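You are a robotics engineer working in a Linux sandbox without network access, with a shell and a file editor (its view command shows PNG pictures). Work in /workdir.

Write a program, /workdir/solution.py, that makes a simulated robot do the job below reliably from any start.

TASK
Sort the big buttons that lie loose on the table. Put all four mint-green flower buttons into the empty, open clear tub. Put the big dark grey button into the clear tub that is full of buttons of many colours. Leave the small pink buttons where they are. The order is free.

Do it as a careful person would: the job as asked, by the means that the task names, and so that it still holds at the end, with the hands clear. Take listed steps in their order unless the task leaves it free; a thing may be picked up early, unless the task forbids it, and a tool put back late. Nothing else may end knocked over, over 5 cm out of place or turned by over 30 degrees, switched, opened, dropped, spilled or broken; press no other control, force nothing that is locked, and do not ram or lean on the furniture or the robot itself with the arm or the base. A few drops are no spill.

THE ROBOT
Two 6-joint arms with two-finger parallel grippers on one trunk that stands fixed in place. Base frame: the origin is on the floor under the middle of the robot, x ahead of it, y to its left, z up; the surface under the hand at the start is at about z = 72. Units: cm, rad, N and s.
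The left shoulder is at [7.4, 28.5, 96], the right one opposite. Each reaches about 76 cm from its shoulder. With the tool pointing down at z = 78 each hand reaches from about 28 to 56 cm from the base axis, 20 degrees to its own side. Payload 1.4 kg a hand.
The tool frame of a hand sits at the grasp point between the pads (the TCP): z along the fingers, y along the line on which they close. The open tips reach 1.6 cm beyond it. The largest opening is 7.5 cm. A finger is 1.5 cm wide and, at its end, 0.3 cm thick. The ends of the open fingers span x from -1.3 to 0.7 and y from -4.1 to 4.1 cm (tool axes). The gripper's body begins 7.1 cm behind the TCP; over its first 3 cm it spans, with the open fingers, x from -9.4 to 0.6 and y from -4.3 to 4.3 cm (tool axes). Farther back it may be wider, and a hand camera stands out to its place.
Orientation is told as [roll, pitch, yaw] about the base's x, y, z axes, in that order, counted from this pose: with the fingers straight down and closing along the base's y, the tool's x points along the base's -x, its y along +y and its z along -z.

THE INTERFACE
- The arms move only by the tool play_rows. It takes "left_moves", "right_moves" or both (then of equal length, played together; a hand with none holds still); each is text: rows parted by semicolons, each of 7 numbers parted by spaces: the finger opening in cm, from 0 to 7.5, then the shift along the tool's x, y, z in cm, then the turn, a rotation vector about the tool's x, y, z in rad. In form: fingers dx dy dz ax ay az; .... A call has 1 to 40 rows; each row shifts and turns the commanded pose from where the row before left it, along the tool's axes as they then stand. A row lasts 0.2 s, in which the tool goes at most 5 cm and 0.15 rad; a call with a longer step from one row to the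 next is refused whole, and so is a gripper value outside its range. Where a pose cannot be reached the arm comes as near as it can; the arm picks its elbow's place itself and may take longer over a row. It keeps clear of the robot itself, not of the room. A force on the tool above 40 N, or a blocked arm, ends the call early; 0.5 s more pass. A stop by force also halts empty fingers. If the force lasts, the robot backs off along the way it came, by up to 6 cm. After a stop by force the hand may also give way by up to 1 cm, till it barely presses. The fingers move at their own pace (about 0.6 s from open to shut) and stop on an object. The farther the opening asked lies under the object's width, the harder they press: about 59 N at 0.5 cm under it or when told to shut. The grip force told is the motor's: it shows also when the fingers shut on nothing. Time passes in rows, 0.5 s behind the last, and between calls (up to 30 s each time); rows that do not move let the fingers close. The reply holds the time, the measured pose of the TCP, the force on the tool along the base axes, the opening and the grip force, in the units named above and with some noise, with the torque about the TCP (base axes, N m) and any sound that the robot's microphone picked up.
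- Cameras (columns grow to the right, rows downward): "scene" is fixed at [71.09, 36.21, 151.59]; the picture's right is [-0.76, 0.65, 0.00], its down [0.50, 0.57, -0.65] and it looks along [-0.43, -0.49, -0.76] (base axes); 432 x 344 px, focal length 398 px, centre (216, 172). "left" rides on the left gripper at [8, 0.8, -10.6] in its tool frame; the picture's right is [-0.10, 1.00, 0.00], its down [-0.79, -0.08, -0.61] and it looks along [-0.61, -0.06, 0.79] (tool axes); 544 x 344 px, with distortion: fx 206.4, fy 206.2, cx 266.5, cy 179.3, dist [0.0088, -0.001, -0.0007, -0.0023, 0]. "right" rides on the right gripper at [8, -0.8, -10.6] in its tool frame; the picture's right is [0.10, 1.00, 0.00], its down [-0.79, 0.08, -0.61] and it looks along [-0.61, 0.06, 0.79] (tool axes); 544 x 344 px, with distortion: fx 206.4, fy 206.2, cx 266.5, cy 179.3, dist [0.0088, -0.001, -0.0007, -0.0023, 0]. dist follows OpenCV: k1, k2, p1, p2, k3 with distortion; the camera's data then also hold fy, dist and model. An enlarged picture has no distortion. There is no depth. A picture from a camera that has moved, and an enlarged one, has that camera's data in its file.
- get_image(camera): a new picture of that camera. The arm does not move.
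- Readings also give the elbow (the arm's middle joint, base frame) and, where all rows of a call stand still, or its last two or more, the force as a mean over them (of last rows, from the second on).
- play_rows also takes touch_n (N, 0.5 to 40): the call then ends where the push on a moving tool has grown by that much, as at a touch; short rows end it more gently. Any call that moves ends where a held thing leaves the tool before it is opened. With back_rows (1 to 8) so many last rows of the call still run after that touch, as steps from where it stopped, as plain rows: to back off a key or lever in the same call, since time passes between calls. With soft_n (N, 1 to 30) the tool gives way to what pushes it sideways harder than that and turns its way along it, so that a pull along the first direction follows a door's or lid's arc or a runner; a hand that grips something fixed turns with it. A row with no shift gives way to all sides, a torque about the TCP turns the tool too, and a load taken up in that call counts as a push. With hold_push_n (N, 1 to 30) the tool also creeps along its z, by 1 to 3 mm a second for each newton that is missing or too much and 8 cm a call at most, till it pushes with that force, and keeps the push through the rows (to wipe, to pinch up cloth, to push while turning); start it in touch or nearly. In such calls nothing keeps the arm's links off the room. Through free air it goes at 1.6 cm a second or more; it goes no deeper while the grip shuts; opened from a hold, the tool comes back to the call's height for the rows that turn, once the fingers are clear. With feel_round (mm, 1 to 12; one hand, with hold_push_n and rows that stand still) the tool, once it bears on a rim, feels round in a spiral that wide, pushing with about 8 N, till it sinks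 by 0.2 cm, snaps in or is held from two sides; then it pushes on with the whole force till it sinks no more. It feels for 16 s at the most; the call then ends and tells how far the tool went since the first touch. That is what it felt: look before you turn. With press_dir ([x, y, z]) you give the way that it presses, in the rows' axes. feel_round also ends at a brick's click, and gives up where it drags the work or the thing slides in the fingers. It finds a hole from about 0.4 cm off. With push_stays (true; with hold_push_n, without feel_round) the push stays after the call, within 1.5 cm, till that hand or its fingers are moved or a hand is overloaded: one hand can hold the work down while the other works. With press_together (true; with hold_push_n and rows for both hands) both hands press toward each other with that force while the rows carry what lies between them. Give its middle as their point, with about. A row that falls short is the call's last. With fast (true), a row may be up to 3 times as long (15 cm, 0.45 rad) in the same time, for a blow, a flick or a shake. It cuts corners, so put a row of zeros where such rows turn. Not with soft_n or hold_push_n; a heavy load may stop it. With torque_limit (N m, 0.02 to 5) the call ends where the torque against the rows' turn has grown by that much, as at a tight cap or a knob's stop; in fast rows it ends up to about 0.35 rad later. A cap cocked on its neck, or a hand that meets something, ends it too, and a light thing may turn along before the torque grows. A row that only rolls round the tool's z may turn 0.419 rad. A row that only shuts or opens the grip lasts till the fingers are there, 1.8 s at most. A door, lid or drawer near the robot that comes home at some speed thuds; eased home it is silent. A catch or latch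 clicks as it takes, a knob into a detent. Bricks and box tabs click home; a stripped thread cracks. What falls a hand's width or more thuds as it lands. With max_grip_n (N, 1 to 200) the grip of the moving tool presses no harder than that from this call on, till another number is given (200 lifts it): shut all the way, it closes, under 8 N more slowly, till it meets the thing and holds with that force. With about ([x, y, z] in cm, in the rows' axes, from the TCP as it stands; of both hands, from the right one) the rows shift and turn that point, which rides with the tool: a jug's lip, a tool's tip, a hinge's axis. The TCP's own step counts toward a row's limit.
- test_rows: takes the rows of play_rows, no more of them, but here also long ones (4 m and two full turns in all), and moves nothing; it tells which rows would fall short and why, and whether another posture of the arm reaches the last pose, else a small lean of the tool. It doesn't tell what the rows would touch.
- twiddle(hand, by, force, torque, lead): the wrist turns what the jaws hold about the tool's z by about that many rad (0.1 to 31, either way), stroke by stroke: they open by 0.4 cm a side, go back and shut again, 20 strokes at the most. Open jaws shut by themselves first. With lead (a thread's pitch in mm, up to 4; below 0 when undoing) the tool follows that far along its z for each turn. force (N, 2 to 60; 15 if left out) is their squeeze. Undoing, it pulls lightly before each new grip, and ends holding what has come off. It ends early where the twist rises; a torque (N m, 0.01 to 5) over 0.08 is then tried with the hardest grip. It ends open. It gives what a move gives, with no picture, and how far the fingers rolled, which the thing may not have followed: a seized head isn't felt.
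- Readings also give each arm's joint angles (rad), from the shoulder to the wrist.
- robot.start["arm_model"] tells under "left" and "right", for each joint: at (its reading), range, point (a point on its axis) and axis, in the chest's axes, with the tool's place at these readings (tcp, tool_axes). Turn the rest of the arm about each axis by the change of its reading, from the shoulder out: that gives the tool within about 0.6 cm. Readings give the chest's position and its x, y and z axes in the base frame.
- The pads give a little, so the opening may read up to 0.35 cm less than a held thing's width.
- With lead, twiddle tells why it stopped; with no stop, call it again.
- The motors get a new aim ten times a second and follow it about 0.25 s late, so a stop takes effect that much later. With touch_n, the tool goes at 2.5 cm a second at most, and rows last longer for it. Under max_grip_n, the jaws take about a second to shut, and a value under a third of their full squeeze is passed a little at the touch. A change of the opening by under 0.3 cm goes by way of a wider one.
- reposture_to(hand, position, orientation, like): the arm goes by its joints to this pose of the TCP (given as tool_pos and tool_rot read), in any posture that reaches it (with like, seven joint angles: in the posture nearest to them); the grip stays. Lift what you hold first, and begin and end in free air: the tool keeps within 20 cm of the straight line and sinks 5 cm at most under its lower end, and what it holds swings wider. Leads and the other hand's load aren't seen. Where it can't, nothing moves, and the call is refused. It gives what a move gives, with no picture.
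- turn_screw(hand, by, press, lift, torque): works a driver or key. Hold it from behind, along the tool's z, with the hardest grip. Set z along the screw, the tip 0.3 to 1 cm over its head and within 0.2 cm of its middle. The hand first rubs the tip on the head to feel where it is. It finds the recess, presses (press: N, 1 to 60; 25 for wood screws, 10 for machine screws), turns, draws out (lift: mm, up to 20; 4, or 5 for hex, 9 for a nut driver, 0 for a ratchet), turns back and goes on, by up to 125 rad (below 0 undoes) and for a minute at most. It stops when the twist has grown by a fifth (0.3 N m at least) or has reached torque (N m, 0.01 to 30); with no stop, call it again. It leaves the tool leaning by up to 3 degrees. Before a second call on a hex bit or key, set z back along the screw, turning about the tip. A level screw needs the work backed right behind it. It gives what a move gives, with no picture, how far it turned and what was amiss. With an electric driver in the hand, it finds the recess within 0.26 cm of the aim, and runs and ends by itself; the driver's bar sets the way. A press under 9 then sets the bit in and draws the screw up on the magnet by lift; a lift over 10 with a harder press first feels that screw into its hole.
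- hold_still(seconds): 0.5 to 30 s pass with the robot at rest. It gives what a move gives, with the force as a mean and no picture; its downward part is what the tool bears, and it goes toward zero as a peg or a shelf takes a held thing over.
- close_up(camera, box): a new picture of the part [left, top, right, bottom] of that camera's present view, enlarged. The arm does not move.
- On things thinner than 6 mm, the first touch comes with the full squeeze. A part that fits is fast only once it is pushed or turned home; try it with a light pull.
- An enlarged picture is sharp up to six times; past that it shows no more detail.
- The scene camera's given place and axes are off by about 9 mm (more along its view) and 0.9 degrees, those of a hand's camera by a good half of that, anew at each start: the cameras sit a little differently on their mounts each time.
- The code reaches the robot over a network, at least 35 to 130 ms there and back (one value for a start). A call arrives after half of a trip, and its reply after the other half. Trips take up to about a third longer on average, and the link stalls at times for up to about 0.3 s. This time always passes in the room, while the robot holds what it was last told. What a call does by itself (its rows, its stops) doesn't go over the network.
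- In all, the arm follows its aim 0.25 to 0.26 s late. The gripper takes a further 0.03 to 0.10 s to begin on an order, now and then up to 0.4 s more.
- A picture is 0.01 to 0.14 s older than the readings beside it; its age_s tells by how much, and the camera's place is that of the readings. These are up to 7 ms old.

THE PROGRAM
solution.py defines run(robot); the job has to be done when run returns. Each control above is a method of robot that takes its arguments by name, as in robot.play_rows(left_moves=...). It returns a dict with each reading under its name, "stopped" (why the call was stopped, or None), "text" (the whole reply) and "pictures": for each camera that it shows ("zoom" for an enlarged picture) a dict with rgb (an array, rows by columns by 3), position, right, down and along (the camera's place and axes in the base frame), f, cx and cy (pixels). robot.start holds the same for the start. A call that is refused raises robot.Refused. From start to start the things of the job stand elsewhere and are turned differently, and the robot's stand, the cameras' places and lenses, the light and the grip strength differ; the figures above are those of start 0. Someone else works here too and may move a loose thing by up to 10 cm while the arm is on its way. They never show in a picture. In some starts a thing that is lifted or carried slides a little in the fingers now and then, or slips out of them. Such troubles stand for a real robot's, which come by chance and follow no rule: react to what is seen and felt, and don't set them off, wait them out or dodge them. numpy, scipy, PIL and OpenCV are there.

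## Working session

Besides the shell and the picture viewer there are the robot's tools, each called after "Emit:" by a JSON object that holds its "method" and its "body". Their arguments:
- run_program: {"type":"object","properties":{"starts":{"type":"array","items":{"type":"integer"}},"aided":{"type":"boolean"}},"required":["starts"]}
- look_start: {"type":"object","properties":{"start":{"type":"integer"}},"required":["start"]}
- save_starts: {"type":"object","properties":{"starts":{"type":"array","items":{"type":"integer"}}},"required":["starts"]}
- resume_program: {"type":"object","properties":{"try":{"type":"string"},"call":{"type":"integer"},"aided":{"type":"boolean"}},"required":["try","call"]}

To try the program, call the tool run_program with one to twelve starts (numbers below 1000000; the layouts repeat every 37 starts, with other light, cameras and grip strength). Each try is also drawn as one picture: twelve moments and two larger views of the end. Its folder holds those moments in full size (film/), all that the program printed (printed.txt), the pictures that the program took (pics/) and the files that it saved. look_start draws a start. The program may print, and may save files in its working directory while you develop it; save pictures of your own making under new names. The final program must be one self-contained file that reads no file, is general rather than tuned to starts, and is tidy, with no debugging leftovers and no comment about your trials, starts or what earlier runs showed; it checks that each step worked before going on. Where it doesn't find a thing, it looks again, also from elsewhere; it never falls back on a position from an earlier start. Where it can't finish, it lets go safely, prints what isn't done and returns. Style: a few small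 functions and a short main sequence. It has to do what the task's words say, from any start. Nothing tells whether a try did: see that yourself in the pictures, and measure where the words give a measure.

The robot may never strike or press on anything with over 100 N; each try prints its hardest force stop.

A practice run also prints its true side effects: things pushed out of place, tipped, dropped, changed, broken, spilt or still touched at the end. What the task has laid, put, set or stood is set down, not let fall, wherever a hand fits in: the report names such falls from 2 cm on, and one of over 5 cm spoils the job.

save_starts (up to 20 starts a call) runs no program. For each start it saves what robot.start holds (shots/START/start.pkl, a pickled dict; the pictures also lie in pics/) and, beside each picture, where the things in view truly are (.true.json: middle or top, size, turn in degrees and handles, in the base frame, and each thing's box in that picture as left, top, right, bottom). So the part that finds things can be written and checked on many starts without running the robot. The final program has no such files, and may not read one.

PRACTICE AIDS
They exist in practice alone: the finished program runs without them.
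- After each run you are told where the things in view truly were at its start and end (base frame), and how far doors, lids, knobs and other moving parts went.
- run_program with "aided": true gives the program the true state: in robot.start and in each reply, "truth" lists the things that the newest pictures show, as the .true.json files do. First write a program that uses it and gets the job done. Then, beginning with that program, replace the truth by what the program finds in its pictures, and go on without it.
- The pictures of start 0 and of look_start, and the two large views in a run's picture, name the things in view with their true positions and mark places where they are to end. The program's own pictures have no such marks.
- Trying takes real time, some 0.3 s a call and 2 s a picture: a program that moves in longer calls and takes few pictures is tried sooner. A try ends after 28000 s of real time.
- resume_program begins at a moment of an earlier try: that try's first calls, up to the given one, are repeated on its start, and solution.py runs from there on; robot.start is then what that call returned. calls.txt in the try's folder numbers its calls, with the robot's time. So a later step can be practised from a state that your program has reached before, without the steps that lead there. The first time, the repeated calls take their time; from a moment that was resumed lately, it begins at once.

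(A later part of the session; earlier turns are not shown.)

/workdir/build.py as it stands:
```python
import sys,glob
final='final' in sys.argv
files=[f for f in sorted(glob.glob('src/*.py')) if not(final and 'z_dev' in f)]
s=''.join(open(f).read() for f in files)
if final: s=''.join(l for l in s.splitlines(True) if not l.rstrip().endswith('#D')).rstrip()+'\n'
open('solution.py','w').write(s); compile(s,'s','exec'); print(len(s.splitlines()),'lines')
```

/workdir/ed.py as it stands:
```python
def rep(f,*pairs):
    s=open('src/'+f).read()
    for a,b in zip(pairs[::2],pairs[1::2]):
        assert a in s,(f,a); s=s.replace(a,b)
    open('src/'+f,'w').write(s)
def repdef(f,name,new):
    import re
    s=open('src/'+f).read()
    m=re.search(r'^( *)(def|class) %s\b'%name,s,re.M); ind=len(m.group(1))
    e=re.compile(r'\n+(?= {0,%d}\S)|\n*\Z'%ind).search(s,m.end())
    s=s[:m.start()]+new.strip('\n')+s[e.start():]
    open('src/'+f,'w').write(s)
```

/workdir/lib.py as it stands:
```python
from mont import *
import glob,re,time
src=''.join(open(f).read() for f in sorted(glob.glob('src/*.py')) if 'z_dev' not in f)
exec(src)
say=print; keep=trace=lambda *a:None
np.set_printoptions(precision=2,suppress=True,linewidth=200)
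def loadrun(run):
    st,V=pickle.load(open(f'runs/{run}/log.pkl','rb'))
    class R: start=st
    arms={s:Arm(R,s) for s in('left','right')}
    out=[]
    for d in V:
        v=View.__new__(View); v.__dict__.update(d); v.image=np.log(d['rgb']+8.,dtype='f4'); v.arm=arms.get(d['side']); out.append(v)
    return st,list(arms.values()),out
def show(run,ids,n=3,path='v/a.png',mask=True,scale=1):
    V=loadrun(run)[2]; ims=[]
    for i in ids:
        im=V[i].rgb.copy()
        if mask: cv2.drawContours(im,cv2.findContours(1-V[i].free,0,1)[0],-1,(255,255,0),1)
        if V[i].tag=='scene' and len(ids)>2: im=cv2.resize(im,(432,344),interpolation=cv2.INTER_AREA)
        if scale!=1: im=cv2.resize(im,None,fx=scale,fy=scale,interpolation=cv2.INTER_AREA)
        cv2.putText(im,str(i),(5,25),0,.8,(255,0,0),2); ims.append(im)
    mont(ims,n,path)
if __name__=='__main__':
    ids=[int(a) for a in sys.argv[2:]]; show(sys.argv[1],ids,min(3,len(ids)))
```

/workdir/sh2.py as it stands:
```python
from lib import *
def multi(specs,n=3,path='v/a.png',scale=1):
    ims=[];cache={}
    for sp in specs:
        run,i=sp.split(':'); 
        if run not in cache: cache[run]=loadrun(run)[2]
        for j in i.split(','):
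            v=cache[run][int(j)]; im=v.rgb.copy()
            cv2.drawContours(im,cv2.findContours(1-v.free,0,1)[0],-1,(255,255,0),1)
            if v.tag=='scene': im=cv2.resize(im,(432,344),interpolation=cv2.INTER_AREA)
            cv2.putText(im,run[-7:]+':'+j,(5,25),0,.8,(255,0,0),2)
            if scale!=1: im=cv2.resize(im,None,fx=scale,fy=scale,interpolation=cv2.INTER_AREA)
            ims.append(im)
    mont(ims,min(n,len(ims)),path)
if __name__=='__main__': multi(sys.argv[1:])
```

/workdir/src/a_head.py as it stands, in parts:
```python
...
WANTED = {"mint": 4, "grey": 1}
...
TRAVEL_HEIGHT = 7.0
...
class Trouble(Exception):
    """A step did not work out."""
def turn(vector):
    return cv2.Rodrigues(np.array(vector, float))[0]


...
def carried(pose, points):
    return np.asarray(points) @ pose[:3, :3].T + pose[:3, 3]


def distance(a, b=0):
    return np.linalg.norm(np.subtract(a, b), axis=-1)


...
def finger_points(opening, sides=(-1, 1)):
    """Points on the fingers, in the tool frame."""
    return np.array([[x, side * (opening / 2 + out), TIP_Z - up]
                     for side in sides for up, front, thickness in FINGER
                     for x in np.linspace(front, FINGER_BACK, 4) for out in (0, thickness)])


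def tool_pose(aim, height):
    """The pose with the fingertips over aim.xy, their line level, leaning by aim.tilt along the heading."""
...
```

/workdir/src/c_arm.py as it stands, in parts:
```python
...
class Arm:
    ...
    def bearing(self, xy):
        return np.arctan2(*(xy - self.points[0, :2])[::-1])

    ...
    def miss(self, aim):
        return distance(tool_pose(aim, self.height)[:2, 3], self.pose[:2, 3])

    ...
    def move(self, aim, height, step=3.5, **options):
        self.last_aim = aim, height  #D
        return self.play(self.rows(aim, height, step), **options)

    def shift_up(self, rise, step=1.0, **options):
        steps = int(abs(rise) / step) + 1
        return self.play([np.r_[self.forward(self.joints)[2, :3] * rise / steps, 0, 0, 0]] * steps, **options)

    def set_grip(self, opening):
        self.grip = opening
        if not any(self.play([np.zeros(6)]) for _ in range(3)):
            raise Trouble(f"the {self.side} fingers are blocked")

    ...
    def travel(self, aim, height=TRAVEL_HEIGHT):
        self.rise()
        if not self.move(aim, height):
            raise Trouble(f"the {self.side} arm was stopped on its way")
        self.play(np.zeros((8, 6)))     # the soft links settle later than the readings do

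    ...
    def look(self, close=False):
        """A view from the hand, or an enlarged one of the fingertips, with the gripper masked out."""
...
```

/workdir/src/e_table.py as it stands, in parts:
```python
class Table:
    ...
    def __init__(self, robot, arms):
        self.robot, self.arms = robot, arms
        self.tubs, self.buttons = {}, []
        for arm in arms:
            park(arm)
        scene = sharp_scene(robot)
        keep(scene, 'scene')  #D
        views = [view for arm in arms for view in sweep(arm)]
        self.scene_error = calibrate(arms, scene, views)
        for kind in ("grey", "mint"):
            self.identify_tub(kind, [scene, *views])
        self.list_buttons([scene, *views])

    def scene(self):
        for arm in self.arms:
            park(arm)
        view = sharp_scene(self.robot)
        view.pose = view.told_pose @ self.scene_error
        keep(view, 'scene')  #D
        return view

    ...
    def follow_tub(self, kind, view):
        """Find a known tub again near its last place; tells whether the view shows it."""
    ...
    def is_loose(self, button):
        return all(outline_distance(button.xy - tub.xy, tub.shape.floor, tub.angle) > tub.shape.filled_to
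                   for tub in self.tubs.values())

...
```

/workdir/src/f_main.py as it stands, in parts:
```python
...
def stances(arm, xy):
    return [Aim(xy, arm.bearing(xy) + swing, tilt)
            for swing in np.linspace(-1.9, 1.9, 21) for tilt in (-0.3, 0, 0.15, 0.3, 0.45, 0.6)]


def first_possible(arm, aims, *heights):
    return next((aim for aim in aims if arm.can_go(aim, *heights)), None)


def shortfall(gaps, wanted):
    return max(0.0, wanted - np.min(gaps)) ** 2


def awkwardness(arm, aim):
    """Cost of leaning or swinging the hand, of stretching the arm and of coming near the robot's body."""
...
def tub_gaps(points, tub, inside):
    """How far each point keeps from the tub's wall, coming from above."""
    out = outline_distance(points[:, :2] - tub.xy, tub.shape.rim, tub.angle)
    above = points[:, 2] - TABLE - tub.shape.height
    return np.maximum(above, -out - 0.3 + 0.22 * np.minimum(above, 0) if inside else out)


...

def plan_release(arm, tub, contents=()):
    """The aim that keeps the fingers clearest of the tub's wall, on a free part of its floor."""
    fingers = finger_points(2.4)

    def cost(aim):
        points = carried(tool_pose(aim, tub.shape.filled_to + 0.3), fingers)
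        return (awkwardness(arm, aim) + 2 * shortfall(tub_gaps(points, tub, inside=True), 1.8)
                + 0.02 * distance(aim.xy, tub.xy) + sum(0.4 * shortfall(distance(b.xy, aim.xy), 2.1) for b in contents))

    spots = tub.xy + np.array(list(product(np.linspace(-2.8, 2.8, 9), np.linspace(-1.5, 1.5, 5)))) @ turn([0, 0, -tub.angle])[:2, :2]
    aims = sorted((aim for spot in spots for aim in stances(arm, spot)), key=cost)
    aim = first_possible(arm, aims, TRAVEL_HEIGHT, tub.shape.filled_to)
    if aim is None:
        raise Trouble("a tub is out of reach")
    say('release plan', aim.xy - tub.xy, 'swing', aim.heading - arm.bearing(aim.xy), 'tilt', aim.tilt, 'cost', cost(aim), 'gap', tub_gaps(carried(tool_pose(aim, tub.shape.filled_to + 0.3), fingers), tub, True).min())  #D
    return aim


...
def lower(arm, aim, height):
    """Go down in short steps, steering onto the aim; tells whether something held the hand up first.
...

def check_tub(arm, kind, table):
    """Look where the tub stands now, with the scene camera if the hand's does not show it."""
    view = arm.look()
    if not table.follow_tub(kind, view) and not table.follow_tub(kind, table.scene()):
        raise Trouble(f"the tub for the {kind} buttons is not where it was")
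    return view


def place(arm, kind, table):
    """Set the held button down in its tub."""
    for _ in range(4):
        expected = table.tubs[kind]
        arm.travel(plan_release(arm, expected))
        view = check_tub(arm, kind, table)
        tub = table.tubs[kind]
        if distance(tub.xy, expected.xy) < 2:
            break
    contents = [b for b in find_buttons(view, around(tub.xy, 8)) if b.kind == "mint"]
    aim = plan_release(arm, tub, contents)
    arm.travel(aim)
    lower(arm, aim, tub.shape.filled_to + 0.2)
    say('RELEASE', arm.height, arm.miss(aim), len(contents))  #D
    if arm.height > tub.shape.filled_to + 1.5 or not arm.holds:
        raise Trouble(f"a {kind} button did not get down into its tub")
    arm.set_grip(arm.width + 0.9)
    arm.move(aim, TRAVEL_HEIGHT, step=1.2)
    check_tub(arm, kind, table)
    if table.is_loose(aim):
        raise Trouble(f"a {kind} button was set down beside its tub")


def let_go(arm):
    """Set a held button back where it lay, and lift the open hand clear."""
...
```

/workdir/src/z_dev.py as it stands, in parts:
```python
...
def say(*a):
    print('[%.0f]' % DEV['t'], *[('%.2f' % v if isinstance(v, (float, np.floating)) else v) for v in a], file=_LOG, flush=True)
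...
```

```bash
cd /workdir && python3 sh2.py 010_start18:34,35,36; grep -A3 'RELEASE' runs/010_start{1,18,15}/dev.txt -h | grep 'dz -[56]' | cut -c1-100
```

```text
[164]     l 6 dz -5.82 h 6.32 err [ 0.42 -0.19] [ 0.4  1.3 -0.1] w 2.55 F [0.6, 1.0, -2.0]   
[221]     r 7 dz -6.75 h 6.57 err [ 0.21 -0.27] [ 0.6  0.7 -0.2] w 2.43 F [0.3, 1.1, -3.9]   
[270]     r 7 dz -6.45 h 6.27 err [ 0.32 -0.45] [ 0.8  0.4 -0.4] w 2.47 F [-0.6, -1.3, -1.4]   
[318]     r 7 dz -6.61 h 6.54 err [ 0.38 -0.36] [ 0.7  0.5 -0. ] w 2.43 F [1.1, -0.2, -2.0]   
[365]     r 7 dz -6.68 h 6.55 err [0.36 0.24] [-0.4  0.8  0.1] w 2.43 F [0.4, -0.3, -2.1]   
[193]     r 7 dz -6.52 h 6.05 err [ 0.52 -0.06] [ 0.2  1.1 -0.2] w 2.48 F [0.2, 0.0, -2.2]   
[242]     r 7 dz -6.71 h 6.19 err [ 0.47 -0.  ] [ 0.2  1.3 -0.1] w 2.48 F [-0.2, -0.6, -3.0]   
[293]     r 7 dz -6.49 h 6.00 err [ 0.67 -0.04] [-0.1  1.9  0.1] w 2.44 F [0.7, -0.4, -2.1]   
[350]     r 7 dz -6.67 h 6.14 err [-0.08  0.47] [-1.3 -0.2  0.1] w 2.48 F [1.7, 0.6, -2.1]   
[469]     l 6 dz -5.43 h 5.68 err [ 0.47 -0.05] [-0.1  1.1 -0. ] w 2.48 F [-0.2, -0.7, -2.3]   
[160]     l 6 dz -5.52 h 5.33 err [0.77 0.09] [-0.3  1.5  0.1] w 2.50 F [-1.0, 1.0, -1.1]   
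[227]     r 7 dz -6.55 h 5.92 err [0.4  0.02] [-0.3  1.2 -0.2] w 2.42 F [0.7, -0.7, -2.7]   
[282]     r 7 dz -6.78 h 5.87 err [-0.02 -0.45] [ 1.3  0.3 -0.2] w 2.46 F [0.2, 0.1, -1.3]   
[335]     r 7 dz -6.76 h 5.53 err [ 0.01 -0.44] [ 1.5  0.4 -0. ] w 2.46 F [-0.3, -0.3, -2.6]   
[391]     r 7 dz -6.06 h 5.64 err [ 0.15 -0.56] [0.9 0.4 0. ] w 2.46 F [1.0, -0.6, -4.0]   
```

View /workdir/v/a.png

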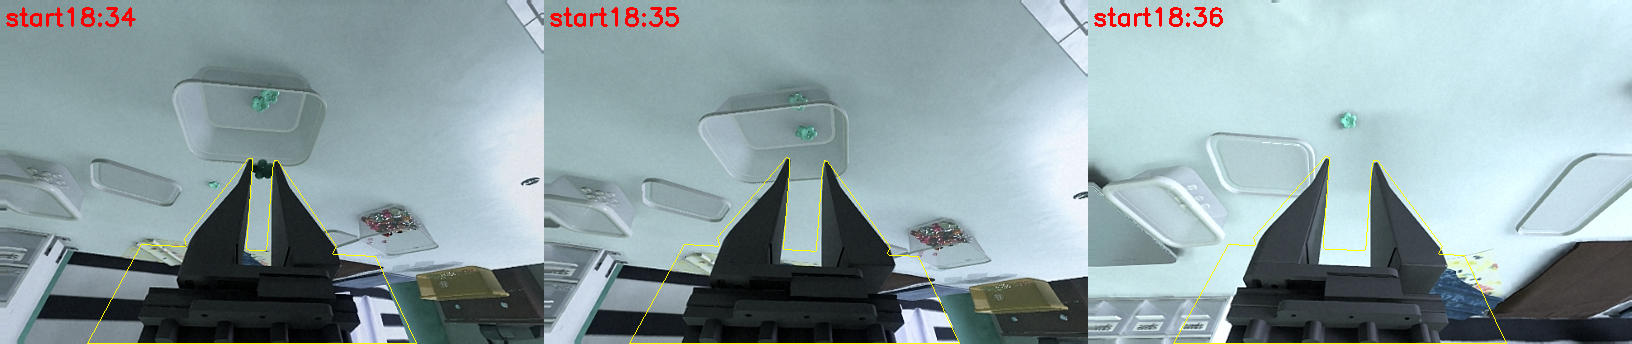

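```bash
cd /workdir && cat > e1.py <<'EOF'
from ed import *
repdef('f_main.py','plan_release','''
def plan_release(arm, tub, taken):
    """The aim that keeps the fingers clearest of the tub's wall and of the taken spots, given from its middle."""
    fingers = finger_points(2.4)

    def cost(aim):
        points = carried(tool_pose(aim, tub.shape.filled_to + 0.3), fingers)
        return (awkwardness(arm, aim) + 2 * shortfall(tub_gaps(points, tub, inside=True), 1.8)
                + 0.02 * distance(aim.xy, tub.xy) + sum(0.4 * shortfall(distance(tub.xy + spot, aim.xy), 2) for spot in taken))

    grid = np.array(list(product(np.linspace(-2.8, 2.8, 9), np.linspace(-1.5, 1.5, 5))))
    aims = [aim for spot in grid @ turn([0, 0, -tub.angle])[:2, :2] for aim in stances(arm, tub.xy + spot)]
    aim = first_possible(arm, sorted(aims, key=cost), TRAVEL_HEIGHT, tub.shape.filled_to)
    if aim is None:
        raise Trouble("a tub is out of reach")
    say('release plan', aim.xy - tub.xy, 'swing', aim.heading - arm.bearing(aim.xy), 'tilt', aim.tilt, 'cost', cost(aim), 'gap', tub_gaps(carried(tool_pose(aim, tub.shape.filled_to + 0.3), fingers), tub, True).min())  #D
    return aim
''')
repdef('f_main.py','place','''
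def place(arm, kind, table):
    """Set the held button down in its tub."""
    aim = plan_release(arm, table.tubs[kind], table.placed[kind])
    for _ in range(4):
        arm.travel(aim)
        shift = check_tub(arm, kind, table)
        aim = plan_release(arm, table.tubs[kind], table.placed[kind])
        if shift < 2:
            break
    tub = table.tubs[kind]
    arm.travel(aim)
    if lower(arm, aim, tub.shape.filled_to + 0.5):
        arm.shift_up(1.0)       # fingers that open under load would drag the tub
    say('RELEASE', arm.height, arm.miss(aim))  #D
    if arm.height > tub.shape.filled_to + 1.6 or not arm.holds:
        raise Trouble(f"a {kind} button did not get down into its tub")
    arm.set_grip(arm.width + 0.9)
    arm.move(aim, TRAVEL_HEIGHT, step=0.8)
    check_tub(arm, kind, table)
    if table.is_loose(aim):
        raise Trouble(f"a {kind} button was set down beside its tub")
    table.placed[kind].append(aim.xy - tub.xy)
''')
repdef('f_main.py','check_tub','''
def check_tub(arm, kind, table):
    """Look for the tub, with the scene camera if the hand's does not show it; tells how far it has moved."""
    expected = table.tubs[kind]
    if not table.follow_tub(kind, arm.look()) and not table.follow_tub(kind, table.scene()):
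        raise Trouble(f"the tub for the {kind} buttons is not where it was")
    return distance(table.tubs[kind].xy, expected.xy)
''')
rep('e_table.py','self.tubs, self.buttons = {}, []','self.tubs, self.buttons, self.placed = {}, [], {kind: [] for kind in WANTED}')
EOF
python3 e1.py && python3 build.py; cat > t4.py <<'EOF'
import re,glob,sys,numpy as np
from numpy import array
near={'mint':[],'grey':[]}; 
for f in sorted(sum([glob.glob('runs/%s_*/dev.txt'%r) for r in sys.argv[1:]],[])):
    for l in open(f):
        m=re.match(r'\[(\d+)\] follow (\w+) \[(.*?)\] (.*)',l)
        if m:
            old=np.array(m[3].split(),float)
            for xy,a,fit,sp in eval(m[4]):
                d=np.linalg.norm(xy-old)
                if d<1.2: near[m[2]].append((fit,sp,d))
                else: print(f[5:16],m[1],m[2],'d %.1f fit %.2f sp %.2f'%(d,fit,sp),len(eval(m[4])))
for k,v in near.items(): print(k,len(v),np.percentile(v,[0,5,50,95,100],axis=0).T.round(2).tolist())
EOF
python3 t4.py 010
```

```text
831 lines
010_start1/ 204 mint d 7.7 fit 0.26 sp 0.05 2
010_start1/ 253 mint d 7.6 fit 0.25 sp 0.06 2
010_start1/ 277 mint d 2.2 fit 0.26 sp 0.01 1
010_start17 198 mint d 8.2 fit 0.26 sp 0.03 2
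010_start17 327 mint d 8.1 fit 0.27 sp 0.03 2
010_start17 356 grey d 5.2 fit 0.43 sp 0.41 2
010_start18 293 mint d 1.6 fit 0.69 sp 0.14 1
010_start6/ 177 grey d 1.2 fit 0.58 sp 0.59 1
010_start6/ 208 mint d 5.9 fit 0.26 sp 0.09 2
010_start8/ 197 mint d 7.7 fit 0.27 sp 0.03 2
010_start8/ 257 mint d 7.5 fit 0.27 sp 0.03 2
010_start8/ 273 mint d 7.5 fit 0.27 sp 0.03 2
010_start8/ 308 mint d 7.6 fit 0.27 sp 0.03 2
010_start8/ 360 mint d 7.7 fit 0.27 sp 0.03 2
mint 77 [[0.38, 0.51, 0.64, 0.75, 0.83], [0.01, 0.05, 0.15, 0.23, 0.26], [0.0, 0.0, 0.2, 0.61, 0.72]]
grey 30 [[0.35, 0.41, 0.54, 0.66, 0.69], [0.38, 0.45, 0.57, 0.63, 0.64], [0.0, 0.0, 0.24, 0.63, 1.17]]
```

Emit:
{"method": "run_program", "body": {"starts": [2,3,4,5,7,10,11,12,13,20,21,22]}}

```text
start 2: the program ran to its end; ended at 640 s after 503 calls; force stops 1, the hardest at 40 N; side effects: none; picture: runs/011_start2/film.png
truly, at the start (base frame, cm): 18 mm spare flower button middle [45.7, -17.6, 72.2], turned 65.0 degrees; sorting tub middle [26.9, -22.5, 74.0], turned -73.0 degrees; 18 mm spare flower button middle [25.0, -4.4, 72.2], turned -45.0 degrees; 18 mm spare flower button middle [35.8, -16.4, 72.2], turned 168.0 degrees; 18 mm spare flower button middle [27.7, -36.0, 72.2], turned -140.0 degrees; 18 mm spare button middle [35.1, 26.7, 72.2], turned -169.0 degrees; mixed button tub top [28.9, 6.4, 72.2], turned -5.0 degrees; mixed button tub middle [28.9, 6.4, 74.3], turned -5.0 degrees; 15 mm flower button middle [27.6, 7.6, 73.0], turned -123.0 degrees; 12.5 mm button middle [28.0, 5.2, 73.1], turned 116.0 degrees; 15 mm flower button middle [26.0, 8.0, 73.0], turned 94.0 degrees; 15 mm button middle [27.0, 6.3, 73.0], turned -28.0 degrees; 15 mm flower button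 middle [28.4, 4.0, 73.0], turned 7.0 degrees; 12.5 mm button middle [27.1, 9.0, 72.9], turned 64.0 degrees; 12.5 mm flower button middle [26.1, 6.8, 72.8], turned 156.0 degrees; 15 mm button middle [25.8, 5.4, 72.8], turned -169.0 degrees
truly, at the end (base frame, cm): 18 mm spare flower button middle [26.1, -22.4, 72.4], turned -101.0 degrees; sorting tub middle [26.9, -22.5, 74.0], turned -73.0 degrees; 18 mm spare flower button middle [27.6, -21.6, 72.6], turned -96.0 degrees; 18 mm spare flower button middle [27.8, -22.7, 72.4], turned -175.0 degrees; 18 mm spare flower button middle [25.9, -24.0, 72.5], turned -103.0 degrees; 18 mm spare button middle [28.7, 6.5, 73.5], turned 167.0 degrees; mixed button tub top [28.9, 6.4, 72.2], turned -5.0 degrees; shirt button tub lid middle [53.0, -44.0, 75.9], turned -82.0 degrees; shirt button tub middle [53.0, -44.0, 74.0], turned -82.0 degrees; sorting tub lid middle [48.5, -32.5, 72.3], turned -6.0 degrees; scale tare button middle [48.7, -67.0, 73.9], slid to -0.0 (shut 0.0, open 0.2); empty zip bag middle [54.7, 50.8, 72.1], its own corners [[50.1, 48.9, 72.1], [54.4, 45.9, 72.1], [58.8, 52.3, 72.1], [54.6, 55.3, 72.4]], 100% lying open; 10 mm button middle [26.4, 12.4, 72.6], turned -102.0 degrees; 12.5 mm domed button middle [28.2, 12.3, 72.6], turned 144.0 degrees; 12.5 mm flower button middle [26.5, 11.8, 72.7], turned -5.0 degrees; thread spool middle [42.0, -76.0, 74.1], turned -90.0 degrees
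truly, parts that move: scale tare button slides from 0 (shut) to 2 (open) mm: -0 at the start, -0 to -0 on the way, -0 at the end
To be tried again: a mint button was not held.
To be tried again: no mint button is under the fingers.
All big buttons are sorted.

start 3: the program ran to its end; ended at 477 s after 312 calls; force stops 0; side effects: none; picture: runs/011_start3/film.png
truly, at the start (base frame, cm): 18 mm spare flower button middle [46.9, -18.6, 72.2], turned -124.0 degrees; sorting tub middle [32.7, -28.4, 74.0], turned 158.0 degrees; 18 mm spare flower button middle [30.9, -6.0, 72.2], turned 120.0 degrees; 18 mm spare flower button middle [25.2, -7.7, 72.2], turned -76.0 degrees; 18 mm spare flower button middle [29.1, -44.1, 72.2], turned 118.0 degrees; 18 mm spare button middle [28.3, 17.1, 72.2], turned 87.0 degrees; mixed button tub top [42.2, 1.3, 72.2], turned -26.0 degrees; 15 mm flower button middle [37.5, -1.2, 73.1], turned 11.0 degrees; 12.5 mm flower button middle [37.2, -2.7, 72.7], turned 55.0 degrees; 15 mm flower button middle [38.6, 0.6, 72.7], turned 16.0 degrees; 15 mm button middle [38.9, 1.5, 72.8], turned 170.0 degrees; 12.5 mm button middle [38.7, -0.8, 72.7], turned -18.0 degrees; 12.5 mm domed button middle [38.5, -2.5, 72.5], turned -126.0 degrees; 12.5 mm domed button middle [39.5, -1.8, 72.8], turned -160.0 degrees; 12.5 mm flower button middle [39.7, 2.7, 72.8], turned 135.0 degrees; 12.5 mm flower button middle [39.1, -3.6, 72.6], turned 3.0 degrees
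truly, at the end (base frame, cm): 18 mm spare flower button middle [32.5, -29.1, 72.4], turned -161.0 degrees; sorting tub middle [32.7, -28.4, 74.0], turned 158.0 degrees; 18 mm spare flower button middle [31.2, -31.3, 72.4], turned 117.0 degrees; 18 mm spare flower button middle [30.6, -29.3, 72.4], turned -167.0 degrees; 18 mm spare flower button middle [32.1, -26.4, 72.4], turned 18.0 degrees; 18 mm spare button middle [41.1, 3.7, 73.4], turned 136.0 degrees; mixed button tub top [42.2, 1.3, 72.2], turned -26.0 degrees; sorting tub lid middle [53.5, -37.5, 72.3], turned -6.0 degrees; shirt button tub lid middle [58.0, -49.0, 75.9], turned -82.0 degrees; 11 mm shirt button middle [56.2, -47.6, 72.4], turned -86.0 degrees; 11 mm shirt button middle [56.4, -48.9, 72.4], turned -8.0 degrees; 11 mm shirt button middle [56.4, -50.4, 72.4], turned -41.0 degrees; shirt button tub middle [58.0, -49.0, 74.0], turned -82.0 degrees
truly, parts that move: scale tare button slides from 0 (shut) to 2 (open) mm: -0 at the start, -0 to -0 on the way, -0 at the end
To be tried again: no mint button is under the fingers.
All big buttons are sorted.

start 4: the program ran to its end; ended at 524 s after 373 calls; force stops 0; side effects: none; picture: runs/011_start4/film.png
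truly, at the start (base frame, cm): 18 mm spare flower button middle [49.0, -0.7, 72.2], turned 64.0 degrees; sorting tub middle [28.0, -15.3, 74.0], turned 150.0 degrees; 18 mm spare flower button middle [36.2, -9.9, 72.2], turned 171.0 degrees; 18 mm spare flower button middle [24.7, 1.2, 72.2], turned 3.0 degrees; 18 mm spare flower button middle [38.1, -31.7, 72.2], turned -41.0 degrees; 18 mm spare button middle [25.6, 22.9, 72.2], turned -79.0 degrees; mixed button tub top [38.5, 8.3, 72.2], turned -132.0 degrees; 12.5 mm flower button middle [33.7, 8.3, 72.8], turned 13.0 degrees; 15 mm domed button middle [32.6, 10.2, 72.5], turned -64.0 degrees; 15 mm domed button middle [33.8, 9.5, 72.7], turned 45.0 degrees; 15 mm button middle [34.4, 10.4, 72.8], turned 9.0 degrees; 12.5 mm button middle [34.7, 9.1, 72.8], turned -92.0 degrees; 10 mm button middle [33.8, 11.6, 72.6], turned 162.0 degrees; 10 mm button middle [35.4, 7.2, 72.9], turned -178.0 degrees; 12.5 mm button middle [34.3, 8.0, 72.4], turned 137.0 degrees; 15 mm flower button middle [35.9, 9.5, 72.8], turned 63.0 degrees
truly, at the end (base frame, cm): 18 mm spare flower button middle [27.0, -16.3, 72.7], turned 33.0 degrees; sorting tub middle [28.0, -15.3, 74.0], turned 150.0 degrees; 18 mm spare flower button middle [27.4, -16.1, 72.4], turned 149.0 degrees; 18 mm spare flower button middle [28.5, -14.6, 72.4], turned -10.0 degrees; 18 mm spare flower button middle [26.5, -17.5, 72.4], turned 16.0 degrees; 18 mm spare button middle [38.3, 8.4, 73.5], turned -28.0 degrees; mixed button tub top [38.5, 8.3, 72.2], turned -132.0 degrees; shirt button tub lid middle [58.0, -44.0, 75.9], turned -82.0 degrees; sorting tub lid middle [53.5, -32.5, 72.3], turned -6.0 degrees; 12.5 mm flower button middle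 [36.0, 14.1, 72.7], turned -50.0 degrees; shirt button tub middle [58.0, -44.0, 74.0], turned -82.0 degrees; 15 mm flower button middle [37.3, 13.5, 73.1], turned -95.0 degrees; 12.5 mm flower button middle [34.6, 12.6, 72.6], turned -102.0 degrees; 12.5 mm domed button middle [35.8, 12.9, 72.5], turned 129.0 degrees; 10 mm button middle [33.8, 11.6, 72.6], turned 162.0 degrees; 15 mm domed button middle [36.7, 12.6, 72.4], turned 120.0 degrees
truly, parts that move: scale tare button slides from 0 (shut) to 2 (open) mm: -0 at the start, -0 to -0 on the way, -0 at the end
To be tried again: a mint button was not held.
All big buttons are sorted.

start 5: the program ran to its end; ended at 1010 s after 737 calls; force stops 1, the hardest at 40 N; side effects: none; picture: runs/011_start5/film.png
truly, at the start (base frame, cm): 18 mm spare flower button middle [48.4, -10.5, 72.2], turned 13.0 degrees; sorting tub middle [38.1, -20.8, 74.0], turned 135.0 degrees; 18 mm spare flower button middle [32.6, -9.7, 72.2], turned 70.0 degrees; 18 mm spare flower button middle [29.3, -23.1, 72.2], turned -115.0 degrees; 18 mm spare flower button middle [26.8, -33.5, 72.2], turned -30.0 degrees; 18 mm spare button middle [36.7, 17.0, 72.2], turned -2.0 degrees; mixed button tub top [42.2, 5.2, 72.2], turned 7.0 degrees; 15 mm flower button middle [39.1, 6.2, 73.0], turned 106.0 degrees; 15 mm flower button middle [39.6, 0.5, 73.1], turned 44.0 degrees; 15 mm button middle [39.3, 3.6, 72.8], turned -158.0 degrees; 15 mm flower button middle [39.5, 2.6, 72.7], turned 49.0 degrees; 15 mm flower button middle [38.9, 7.8, 72.7], turned 38.0 degrees; 15 mm button middle [40.3, 4.7, 73.0], turned -17.0 degrees; 12.5 mm button middle [39.9, 7.3, 72.9], turned 76.0 degrees; 12.5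 mm button middle [40.4, 1.5, 72.7], turned 15.0 degrees; 10 mm button middle [40.8, 2.6, 72.8], turned -25.0 degrees
truly, at the end (base frame, cm): 18 mm spare flower button middle [36.1, -22.4, 72.4], turned -41.0 degrees; sorting tub middle [38.1, -20.8, 74.0], turned 135.0 degrees; 18 mm spare flower button middle [37.6, -21.3, 72.4], turned 30.0 degrees; 18 mm spare flower button middle [29.5, -23.1, 72.2], turned -124.0 degrees; 18 mm spare flower button middle [37.7, -19.3, 72.4], turned -65.0 degrees; 18 mm spare button middle [40.9, 2.9, 73.3], turned -5.0 degrees; mixed button tub top [42.2, 5.2, 72.2], turned 7.0 degrees; shirt button tub lid middle [58.0, -44.0, 75.9], turned -82.0 degrees; sorting tub lid middle [53.5, -32.5, 72.3], turned -6.0 degrees; shirt button tub middle [58.0, -44.0, 74.0], turned -82.0 degrees
truly, parts that move: scale tare button slides from 0 (shut) to 2 (open) mm: -0 at the start, -0 to -0 on the way, -0 at the end
To be tried again: a mint button was not held.
To be tried again: a mint button was not held.
To be tried again: a mint button was not held.
To be tried again: no mint button is under the fingers.
To be tried again: a mint button was not held.
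To be tried again: a mint button was not held.
Not seen in their tubs: {'mint': 1}.

start 7: the program ran to its end; ended at 420 s after 272 calls; force stops 0; side effects: none; picture: runs/011_start7/film.png
truly, at the start (base frame, cm): 18 mm spare flower button middle [39.8, -3.3, 72.2], turned -80.0 degrees; sorting tub middle [43.7, -23.8, 74.0], turned 134.0 degrees; 18 mm spare flower button middle [43.1, -2.4, 72.2], turned -143.0 degrees; 18 mm spare flower button middle [51.3, -11.9, 72.2], turned 78.0 degrees; 18 mm spare flower button middle [38.9, -42.4, 72.2], turned 59.0 degrees; 18 mm spare button middle [52.8, 24.3, 72.2], turned 126.0 degrees; mixed button tub top [39.9, 8.2, 72.2], turned -110.0 degrees; empty zip bag middle [61.2, 57.4, 72.2], its own corners [[56.6, 59.0, 72.0], [57.7, 53.9, 72.1], [65.3, 55.6, 72.3], [64.2, 60.7, 72.3]], 100% lying open; empty zip bag middle [61.9, 58.1, 72.3], its own corners [[59.5, 62.5, 72.0], [56.9, 58.0, 72.1], [63.7, 54.1, 72.3], [66.3, 58.6, 72.3]], 100% lying open; empty zip bag middle [64.7, 50.8, 72.1], its own corners [[60.1, 48.9, 72.1], [64.4, 45.9, 72.1], [68.8, 52.3, 72.1], [64.6, 55.3, 72.4]], 100% lying open; empty zip bag middle [63.8, 58.2, 72.1], its own corners [[64.2, 63.1, 72.1], [59.6, 60.6, 72.0], [63.3, 53.8, 72.1], [67.8, 56.2, 72.1]], 100% lying open; empty zip bag middle [65.5, 58.5, 72.1], its own corners [[60.9, 56.8, 72.0], [65.0, 53.6, 72.0], [69.7, 59.8, 72.0], [65.6, 63.0, 72.1]], 100% lying open; empty zip bag middle [66.9, 58.4, 72.3], its own corners [[65.5, 63.1, 72.2], [62.1, 59.2, 72.5], [68.0, 54.1, 72.2], [71.4, 58.0, 72.1]], 100% lying open; unzipped bag middle [64.9, 32.3, 72.1], its own corners [[66.9, 36.8, 72.1], [61.7, 36.1, 72.0], [62.8, 28.4,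 72.1], [67.9, 29.1, 72.1]], 100% lying open; empty zip bag middle [68.2, 55.1, 72.5], its own corners [[68.5, 50.2, 72.1], [72.7, 53.2, 72.2], [68.2, 59.5, 72.7], [64.0, 56.5, 72.6]], 100% lying open; empty zip bag middle [68.3, 58.1, 72.5], its own corners [[67.1, 62.9, 72.4], [63.5, 59.1, 72.6], [69.1, 53.7, 72.3], [72.7, 57.5, 72.2]], 100% lying open
truly, at the end (base frame, cm): 18 mm spare flower button middle [41.7, -25.9, 72.4], turned -36.0 degrees; sorting tub middle [43.7, -23.8, 74.0], turned 134.0 degrees; 18 mm spare flower button middle [43.9, -23.2, 72.4], turned -177.0 degrees; 18 mm spare flower button middle [42.6, -24.1, 72.4], turned -63.0 degrees; 18 mm spare flower button middle [45.2, -24.0, 72.6], turned -67.0 degrees; 18 mm spare button middle [39.7, 8.1, 73.4], turned 8.0 degrees; mixed button tub top [39.9, 8.2, 72.2], turned -110.0 degrees; 12.5 mm flower button middle [35.4, 12.7, 72.7], turned -29.0 degrees; 15 mm flower button middle [36.9, 12.6, 73.1], turned -73.0 degrees; 12.5 mm domed button middle [35.9, 12.7, 72.4], turned -114.0 degrees
truly, parts that move: scale tare button slides from 0 (shut) to 2 (open) mm: -0 at the start, -0 to -0 on the way, -0 at the end
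All big buttons are sorted.

start 10: the program ran to its end; ended at 671 s after 493 calls; force stops 0; side effects: none; picture: runs/011_start10/film.png
truly, at the start (base frame, cm): 18 mm spare flower button middle [47.5, 1.0, 72.2], turned 17.0 degrees; sorting tub middle [54.9, -11.3, 74.0], turned 58.0 degrees; 18 mm spare flower button middle [42.3, -1.8, 72.2], turned 40.0 degrees; 18 mm spare flower button middle [44.5, -9.1, 72.2], turned -178.0 degrees; 18 mm spare flower button middle [48.6, -30.4, 72.2], turned -79.0 degrees; 18 mm spare button middle [38.1, 25.9, 72.2], turned -20.0 degrees; mixed button tub top [42.2, 11.9, 72.2], turned 28.0 degrees; 12.5 mm button middle [37.9, 14.0, 72.9], turned 98.0 degrees; 12.5 mm flower button middle [37.3, 15.1, 72.7], turned 28.0 degrees; 15 mm flower button middle [38.9, 11.7, 73.0], turned 127.0 degrees; 15 mm flower button middle [38.2, 13.1, 72.7], turned 59.0 degrees; 12.5 mm button middle [39.3, 13.1, 72.9], turned 97.0 degrees; 15 mm domed button middle [38.8, 15.0, 72.7], turned 131.0 degrees; 15 mm flower button middle [40.4, 12.2, 73.0], turned -90.0 degrees; 12.5 mm button middle [39.6, 15.6, 72.9], turned 30.0 degrees; 12.5 mm domed button middle [38.5, 16.5, 72.6], turned 177.0 degrees
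truly, at the end (base frame, cm): 18 mm spare flower button middle [54.6, -10.6, 72.6], turned 35.0 degrees; sorting tub middle [54.9, -11.3, 74.0], turned 58.0 degrees; 18 mm spare flower button middle [55.4, -12.7, 72.4], turned 100.0 degrees; 18 mm spare flower button middle [53.7, -11.4, 72.4], turned 142.0 degrees; 18 mm spare flower button middle [52.0, -9.8, 72.4], turned -110.0 degrees; 18 mm spare button middle [41.8, 11.9, 73.3], turned -65.0 degrees; mixed button tub top [42.2, 11.9, 72.2], turned 28.0 degrees; 12.5 mm domed button middle [38.5, 16.5, 72.6], turned 177.0 degrees; 10 mm button middle [36.9, 15.6, 72.6], turned -69.0 degrees; 15 mm button middle [41.7, 18.0, 72.7], turned -162.0 degrees; 12.5 mm button middle [40.5, 17.4, 72.4], turned -138.0 degrees; 15 mm domed button middle [39.3, 16.5, 72.6], turned -156.0 degrees; 12.5 mm flower button middle [37.3, 15.1, 72.7], turned 28.0 degrees; 15 mm flower button middle [40.7, 16.7, 72.8], turned -31.0 degrees; 12.5 mm flower button middle [38.3, 15.3, 72.4], turned -6.0 degrees; 12.5 mm button middle [39.6, 15.6, 72.9], turned 30.0 degrees
To be tried again: no mint button is under the fingers.
To be tried again: no mint button is under the fingers.
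To be tried again: the fingers did not come to rest beside the button.
All big buttons are sorted.

start 11: the program ran to its end; ended at 412 s after 259 calls; force stops 0; side effects: none; picture: runs/011_start11/film.png
truly, at the start (base frame, cm): 18 mm spare flower button middle [52.9, -11.8, 72.2], turned -2.0 degrees; sorting tub middle [41.4, -17.1, 74.0], turned -73.0 degrees; 18 mm spare flower button middle [40.2, -7.2, 72.2], turned -156.0 degrees; 18 mm spare flower button middle [34.9, 2.4, 72.2], turned -25.0 degrees; 18 mm spare flower button middle [39.1, -27.0, 72.2], turned -94.0 degrees; 18 mm spare button middle [37.3, 17.2, 72.2], turned 58.0 degrees; mixed button tub top [46.4, 6.7, 72.2], turned 22.0 degrees; 12.5 mm button middle [42.4, 9.3, 72.9], turned 92.0 degrees; 15 mm flower button middle [43.1, 6.8, 73.0], turned 121.0 degrees; 15 mm flower button middle [42.6, 8.3, 72.7], turned 53.0 degrees; 12.5 mm button middle [43.6, 8.2, 72.9], turned 91.0 degrees; 15 mm domed button middle [43.4, 10.1, 72.7], turned 125.0 degrees; 15 mm button middle [44.1, 4.4, 72.8], turned -142.0 degrees; 12.5 mm domed button middle [43.2, 11.7, 72.6], turned 171.0 degrees; 15 mm flower button middle [44.7, 7.2, 73.0], turned -96.0 degrees; 12.5 mm button middle [44.2, 10.6, 72.9], turned 24.0 degrees
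truly, at the end (base frame, cm): 18 mm spare flower button middle [43.2, -18.3, 72.4], turned 103.0 degrees; sorting tub middle [41.4, -17.1, 74.0], turned -73.0 degrees; 18 mm spare flower button middle [39.8, -17.4, 72.4], turned 110.0 degrees; 18 mm spare flower button middle [41.9, -16.8, 72.4], turned -153.0 degrees; 18 mm spare flower button middle [40.7, -18.4, 72.6], turned 18.0 degrees; 18 mm spare button middle [46.1, 6.9, 73.5], turned -92.0 degrees; mixed button tub top [46.4, 6.7, 72.2], turned 22.0 degrees; shirt button tub lid middle [63.0, -44.0, 75.9], turned -82.0 degrees
All big buttons are sorted.

start 12: the program ran to its end; ended at 387 s after 260 calls; force stops 0; side effects: none; picture: runs/011_start12/film.png
truly, at the start (base frame, cm): 18 mm spare flower button middle [56.1, -14.4, 72.2], turned 9.0 degrees; sorting tub middle [43.2, -20.0, 74.0], turned 24.0 degrees; 18 mm spare flower button middle [28.4, -10.6, 72.2], turned -8.0 degrees; 18 mm spare flower button middle [27.0, -24.8, 72.2], turned 11.0 degrees; 18 mm spare flower button middle [26.2, -34.8, 72.2], turned -120.0 degrees; 18 mm spare button middle [32.8, 14.9, 72.2], turned 71.0 degrees; mixed button tub top [35.3, 3.1, 72.2], turned 29.0 degrees; 15 mm flower button middle [32.0, 2.8, 73.0], turned 128.0 degrees; mixed button tub middle [35.3, 3.1, 74.3], turned 29.0 degrees; 12.5 mm button middle [31.0, 5.1, 72.9], turned 99.0 degrees; 12.5 mm flower button middle [32.7, 1.9, 72.8], turned -170.0 degrees; 12.5 mm button middle [32.4, 4.2, 72.9], turned 98.0 degrees; 15 mm flower button middle [31.3, 4.2, 72.7], turned 60.0 degrees; 15 mm flower button middle [33.5, 3.4, 73.0], turned -89.0 degrees; 15 mm button middle [33.7, 2.0, 73.0], turned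 6.0 degrees; 15 mm button middle [33.3, 0.5, 72.8], turned -135.0 degrees
truly, at the end (base frame, cm): 18 mm spare flower button middle [42.0, -20.7, 72.4], turned -28.0 degrees; sorting tub middle [43.2, -20.0, 74.0], turned 24.0 degrees; 18 mm spare flower button middle [41.4, -19.1, 72.5], turned -78.0 degrees; 18 mm spare flower button middle [42.7, -21.8, 72.6], turned 32.0 degrees; 18 mm spare flower button middle [44.3, -20.0, 72.4], turned -15.0 degrees; 18 mm spare button middle [34.9, 3.1, 73.3], turned -76.0 degrees; mixed button tub top [35.3, 3.1, 72.2], turned 29.0 degrees; sorting tub lid middle [53.5, -37.5, 72.3], turned -6.0 degrees; shirt button tub lid middle [58.0, -49.0, 75.9], turned -82.0 degrees; shirt button tub middle [58.0, -49.0, 74.0], turned -82.0 degrees
All big buttons are sorted.

start 13: the program ran to its end; ended at 487 s after 311 calls; force stops 0; side effects: none; picture: runs/011_start13/film.png
truly, at the start (base frame, cm): 18 mm spare flower button middle [48.0, -9.5, 72.2], turned -168.0 degrees; sorting tub middle [33.4, -24.9, 74.0], turned 31.0 degrees; 18 mm spare flower button middle [40.2, -14.5, 72.2], turned 41.0 degrees; 18 mm spare flower button middle [39.7, -2.1, 72.2], turned -2.0 degrees; 18 mm spare flower button middle [38.4, -46.8, 72.2], turned -21.0 degrees; 18 mm spare button middle [39.6, 20.6, 72.2], turned -29.0 degrees; mixed button tub top [33.0, 6.2, 72.2], turned -83.0 degrees; mixed button tub middle [33.0, 6.2, 74.3], turned -83.0 degrees; 15 mm flower button middle [28.3, 8.8, 73.1], turned -46.0 degrees; 15 mm flower button middle [30.5, 6.2, 73.0], turned -72.0 degrees; 15 mm button middle [28.7, 4.6, 72.8], turned 58.0 degrees; 12.5 mm domed button middle [28.9, 6.8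, 72.8], turned 143.0 degrees; 15 mm flower button middle [30.4, 5.0, 72.8], turned 112.0 degrees; 10 mm button middle [27.4, 4.9, 72.6], turned -150.0 degrees; 12.5 mm button middle [29.9, 3.9, 72.8], turned -44.0 degrees; 12.5 mm flower button middle [27.2, 6.2, 72.6], turned -54.0 degrees
truly, at the end (base frame, cm): 18 mm spare flower button middle [32.2, -24.6, 72.4], turned 112.0 degrees; sorting tub middle [33.4, -24.9, 74.0], turned 31.0 degrees; 18 mm spare flower button middle [33.3, -26.3, 72.4], turned -16.0 degrees; 18 mm spare flower button middle [34.2, -24.6, 72.4], turned 94.0 degrees; 18 mm spare flower button middle [31.7, -22.5, 72.4], turned 8.0 degrees; 18 mm spare button middle [34.2, 7.8, 73.4], turned -41.0 degrees; mixed button tub top [33.0, 6.2, 72.2], turned -83.0 degrees; sorting tub lid middle [53.5, -37.5, 72.3], turned -6.0 degrees; 15 mm flower button middle [28.3, 8.8, 73.1], turned -46.0 degrees; 15 mm flower button middle [28.3, 8.6, 72.8], turned -2.0 degrees; 15 mm button middle [31.4, 9.1, 72.8], turned 112.0 degrees; 15 mm flower button middle [30.4, 8.9, 72.7], turned -41.0 degrees; shirt button tub lid middle [58.0, -49.0, 75.9], turned -82.0 degrees; 12.5 mm flower button middle [27.0, 8.2, 72.7], turned -2.0 degrees; 12.5 mm domed button middle [27.4, 8.3, 72.4], turned -87.0 degrees; 15 mm flower button middle [34.0, 9.4, 73.0], turned 16.0 degrees
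truly, parts that move: scale tare button slides from 0 (shut) to 2 (open) mm: -0 at the start, -0 to -0 on the way, -0 at the end
To be tried again: no grey button is under the fingers.
All big buttons are sorted.

start 20: the program ran to its end; ended at 538 s after 392 calls; force stops 0; side effects: none; picture: runs/011_start20/film.png
truly, at the start (base frame, cm): 18 mm spare flower button middle [49.8, -15.4, 72.2], turned 90.0 degrees; sorting tub middle [26.5, -17.7, 74.0], turned 20.0 degrees; 18 mm spare flower button middle [50.1, -4.7, 72.2], turned 102.0 degrees; 18 mm spare flower button middle [43.6, -2.1, 72.2], turned -147.0 degrees; 18 mm spare flower button middle [43.2, -35.3, 72.2], turned -8.0 degrees; 18 mm spare button middle [30.5, 23.7, 72.2], turned -4.0 degrees; mixed button tub top [34.7, 12.4, 72.2], turned 124.0 degrees; mixed button tub middle [34.7, 12.4, 74.3], turned 124.0 degrees; 12.5 mm button middle [31.3, 9.4, 72.9], turned 126.0 degrees; 12.5 mm button middle [33.1, 7.9, 72.9], turned -165.0 degrees; 12.5 mm button middle [33.9, 9.4, 72.9], turned -167.0 degrees; 15 mm flower button middle [34.6, 10.6, 73.0], turned 6.0 degrees; 12.5 mm flower button middle [33.2, 10.4, 72.9], turned 108.0 degrees; 15 mm flower button middle [35.3, 9.1, 73.0], turned -137.0 degrees; 12.5 mm domed button middle [30.3, 11.5, 73.0], turned -60.0 degrees; 15 mm flower button middle [30.1, 10.3, 72.8], turned 65.0 degrees
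truly, at the end (base frame, cm): 18 mm spare flower button middle [25.2, -14.9, 72.4], turned -49.0 degrees; sorting tub middle [26.5, -17.7, 74.0], turned 20.0 degrees; 18 mm spare flower button middle [25.6, -17.0, 72.4], turned -55.0 degrees; 18 mm spare flower button middle [26.9, -19.4, 72.4], turned -134.0 degrees; 18 mm spare flower button middle [27.5, -20.7, 72.6], turned 170.0 degrees; 18 mm spare button middle [31.7, 11.9, 73.2], turned -162.0 degrees; mixed button tub top [34.7, 12.4, 72.2], turned 124.0 degrees; 12.5 mm flower button middle [35.9, 17.0, 72.8], turned -92.0 degrees; 10 mm button middle [34.4, 15.7, 72.9], turned 77.0 degrees; 12.5 mm button middle [35.4, 16.5, 72.4], turned 33.0 degrees; 12.5 mm domed button middle [33.3, 14.8, 73.2], turned 56.0 degrees; 12.5 mm button middle [33.6, 15.3, 72.7], turned -101.0 degrees; 15 mm domed button middle [38.0, 17.6, 72.5], turned -169.0 degrees; 15 mm flower button middle [37.1, 17.1, 72.4], turned -62.0 degrees; 15 mm flower button middle [31.3, 13.8, 73.0], turned 156.0 degrees; 15 mm domed button middle [37.0, 16.7, 72.7], turned -59.0 degrees
truly, parts that move: scale tare button slides from 0 (shut) to 2 (open) mm: -0 at the start, -0 to -0 on the way, -0 at the end
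To be tried again: no mint button is under the fingers.
All big buttons are sorted.

start 21: the program ran to its end; ended at 516 s after 349 calls; force stops 0; side effects: none; picture: runs/011_start21/film.png
truly, at the start (base frame, cm): 18 mm spare flower button middle [51.5, -2.3, 72.2], turned 77.0 degrees; sorting tub middle [23.1, -22.6, 74.0], turned 8.0 degrees; 18 mm spare flower button middle [21.5, 1.2, 72.2], turned 104.0 degrees; 18 mm spare flower button middle [35.6, -8.4, 72.2], turned -43.0 degrees; 18 mm spare flower button middle [31.2, -20.7, 72.2], turned -33.0 degrees; 18 mm spare button middle [33.0, 21.8, 72.2], turned -160.0 degrees; mixed button tub top [33.8, 12.3, 72.2], turned 88.0 degrees; mixed button tub middle [33.8, 12.3, 74.3], turned 88.0 degrees; 15 mm flower button middle [32.3, 9.3, 73.0], turned -173.0 degrees; 15 mm flower button middle [32.6, 10.9, 73.0], turned -30.0 degrees; 15 mm button middle [34.0, 10.4, 73.0], turned 65.0 degrees; 12.5 mm button middle [31.3, 10.4, 72.9], turned 157.0 degrees; 12.5 mm button middle [29.8, 9.6, 72.9], turned 159.0 degrees; 12.5 mm flower button middle [33.5, 9.4, 72.8], turned -110.0 degrees; 12.5 mm button middle [35.0, 11.5, 73.1], turned -151.0 degrees; 15 mm button middle [35.0, 9.2, 72.8], turned -76.0 degrees
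truly, at the end (base frame, cm): sorting tub middle [23.1, -22.6, 74.0], turned 8.0 degrees; 18 mm spare flower button middle [22.8, -22.0, 72.4], turned 112.0 degrees; 18 mm spare flower button middle [23.2, -24.3, 72.4], turned -34.0 degrees; 18 mm spare flower button middle [23.7, -25.5, 72.6], turned 57.0 degrees; 18 mm spare button middle [33.5, 12.1, 73.3], turned 111.0 degrees; mixed button tub top [33.8, 12.3, 72.2], turned 88.0 degrees; shirt button tub lid middle [53.0, -39.0, 75.9], turned -82.0 degrees; thread spool middle [42.0, -71.0, 74.1], turned -90.0 degrees; shirt button tub middle [53.0, -39.0, 74.0], turned -82.0 degrees; 15 mm button middle [29.4, 15.4, 72.7], turned -1.0 degrees; 15 mm button middle [28.2, 14.8, 72.7], turned -102.0 degrees; 15 mm flower button middle [31.9, 15.4, 73.0], turned 119.0 degrees; 15 mm button middle [32.0, 15.4, 72.7], turned 17.0 degrees; 12.5 mm button middle [31.6, 15.4, 72.4], turned 141.0 degrees; 12.5 mm domed button middle [29.8, 14.2, 73.0], turned -96.0 degrees; 12.5 mm button middle [46.6, 25.7, 72.2], turned -50.0 degrees
truly, parts that move: scale tare button slides from 0 (shut) to 2 (open) mm: -0 at the start, -0 to -0 on the way, -0 at the end
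To be tried again: a mint button was not held.
To be tried again: no mint button is under the fingers.
All big buttons are sorted.

start 22: the program ran to its end; ended at 386 s after 251 calls; force stops 0; side effects: none; picture: runs/011_start22/film.png
truly, at the start (base frame, cm): 18 mm spare flower button middle [56.0, -7.0, 72.2], turned 165.0 degrees; sorting tub middle [34.7, -9.1, 74.0], turned -31.0 degrees; 18 mm spare flower button middle [45.7, 1.1, 72.2], turned 114.0 degrees; 18 mm spare flower button middle [45.2, -5.3, 72.2], turned -44.0 degrees; 18 mm spare flower button middle [26.5, -24.8, 72.2], turned 96.0 degrees; 18 mm spare button middle [49.6, 18.2, 72.2], turned 16.0 degrees; mixed button tub top [30.9, 9.4, 72.2], turned 156.0 degrees; mixed button tub middle [30.9, 9.4, 74.3], turned 156.0 degrees; 12.5 mm button middle [32.1, 10.2, 73.1], turned -83.0 degrees; 15 mm flower button middle [32.2, 11.5, 73.0], turned 168.0 degrees; 12.5 mm domed button middle [28.4, 10.7, 73.2], turned 88.0 degrees; 15 mm flower button middle [31.7, 7.8, 73.0], turned 38.0 degrees; 15 mm button middle [32.7, 8.8, 73.0], turned 132.0 degrees; 15 mm flower button middle [30.4, 10.9, 72.9], turned -171.0 degrees; 15 mm flower button middle [33.1, 6.9, 73.0], turned -105.0 degrees; 12.5 mm button middle [30.5, 9.5, 72.8], turned -69.0 degrees
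truly, at the end (base frame, cm): sorting tub middle [34.7, -9.1, 74.0], turned -31.0 degrees; 18 mm spare flower button middle [33.3, -11.7, 72.4], turned 88.0 degrees; 18 mm spare flower button middle [35.0, -8.5, 72.4], turned -95.0 degrees; 18 mm spare flower button middle [33.8, -10.6, 72.7], turned 139.0 degrees; 18 mm spare button middle [29.8, 11.5, 73.3], turned 25.0 degrees; mixed button tub top [30.9, 9.4, 72.2], turned 156.0 degrees; 15 mm domed button middle [30.9, 15.6, 72.5], turned -137.0 degrees; 15 mm flower button middle [30.4, 14.7, 72.4], turned -30.0 degrees; 12.5 mm flower button middle [29.4, 14.0, 72.8], turned -60.0 degrees; 15 mm domed button middle [30.6, 14.3, 72.7], turned -27.0 degrees; 10 mm button middle [32.6, 14.8, 72.6], turned 90.0 degrees; 15 mm button middle [31.7, 13.9, 72.8], turned -63.0 degrees; 12.5 mm button middle [32.1, 14.2, 72.4], turned 108.0 degrees; 12.5 mm button middle [29.3, 13.3, 72.4], turned 65.0 degrees; 12.5 mm button middle [30.5, 13.3, 72.8], turned -164.0 degrees; shirt button tub lid middle [58.0, -44.0, 75.9], turned -82.0 degrees
All big buttons are sorted.
```

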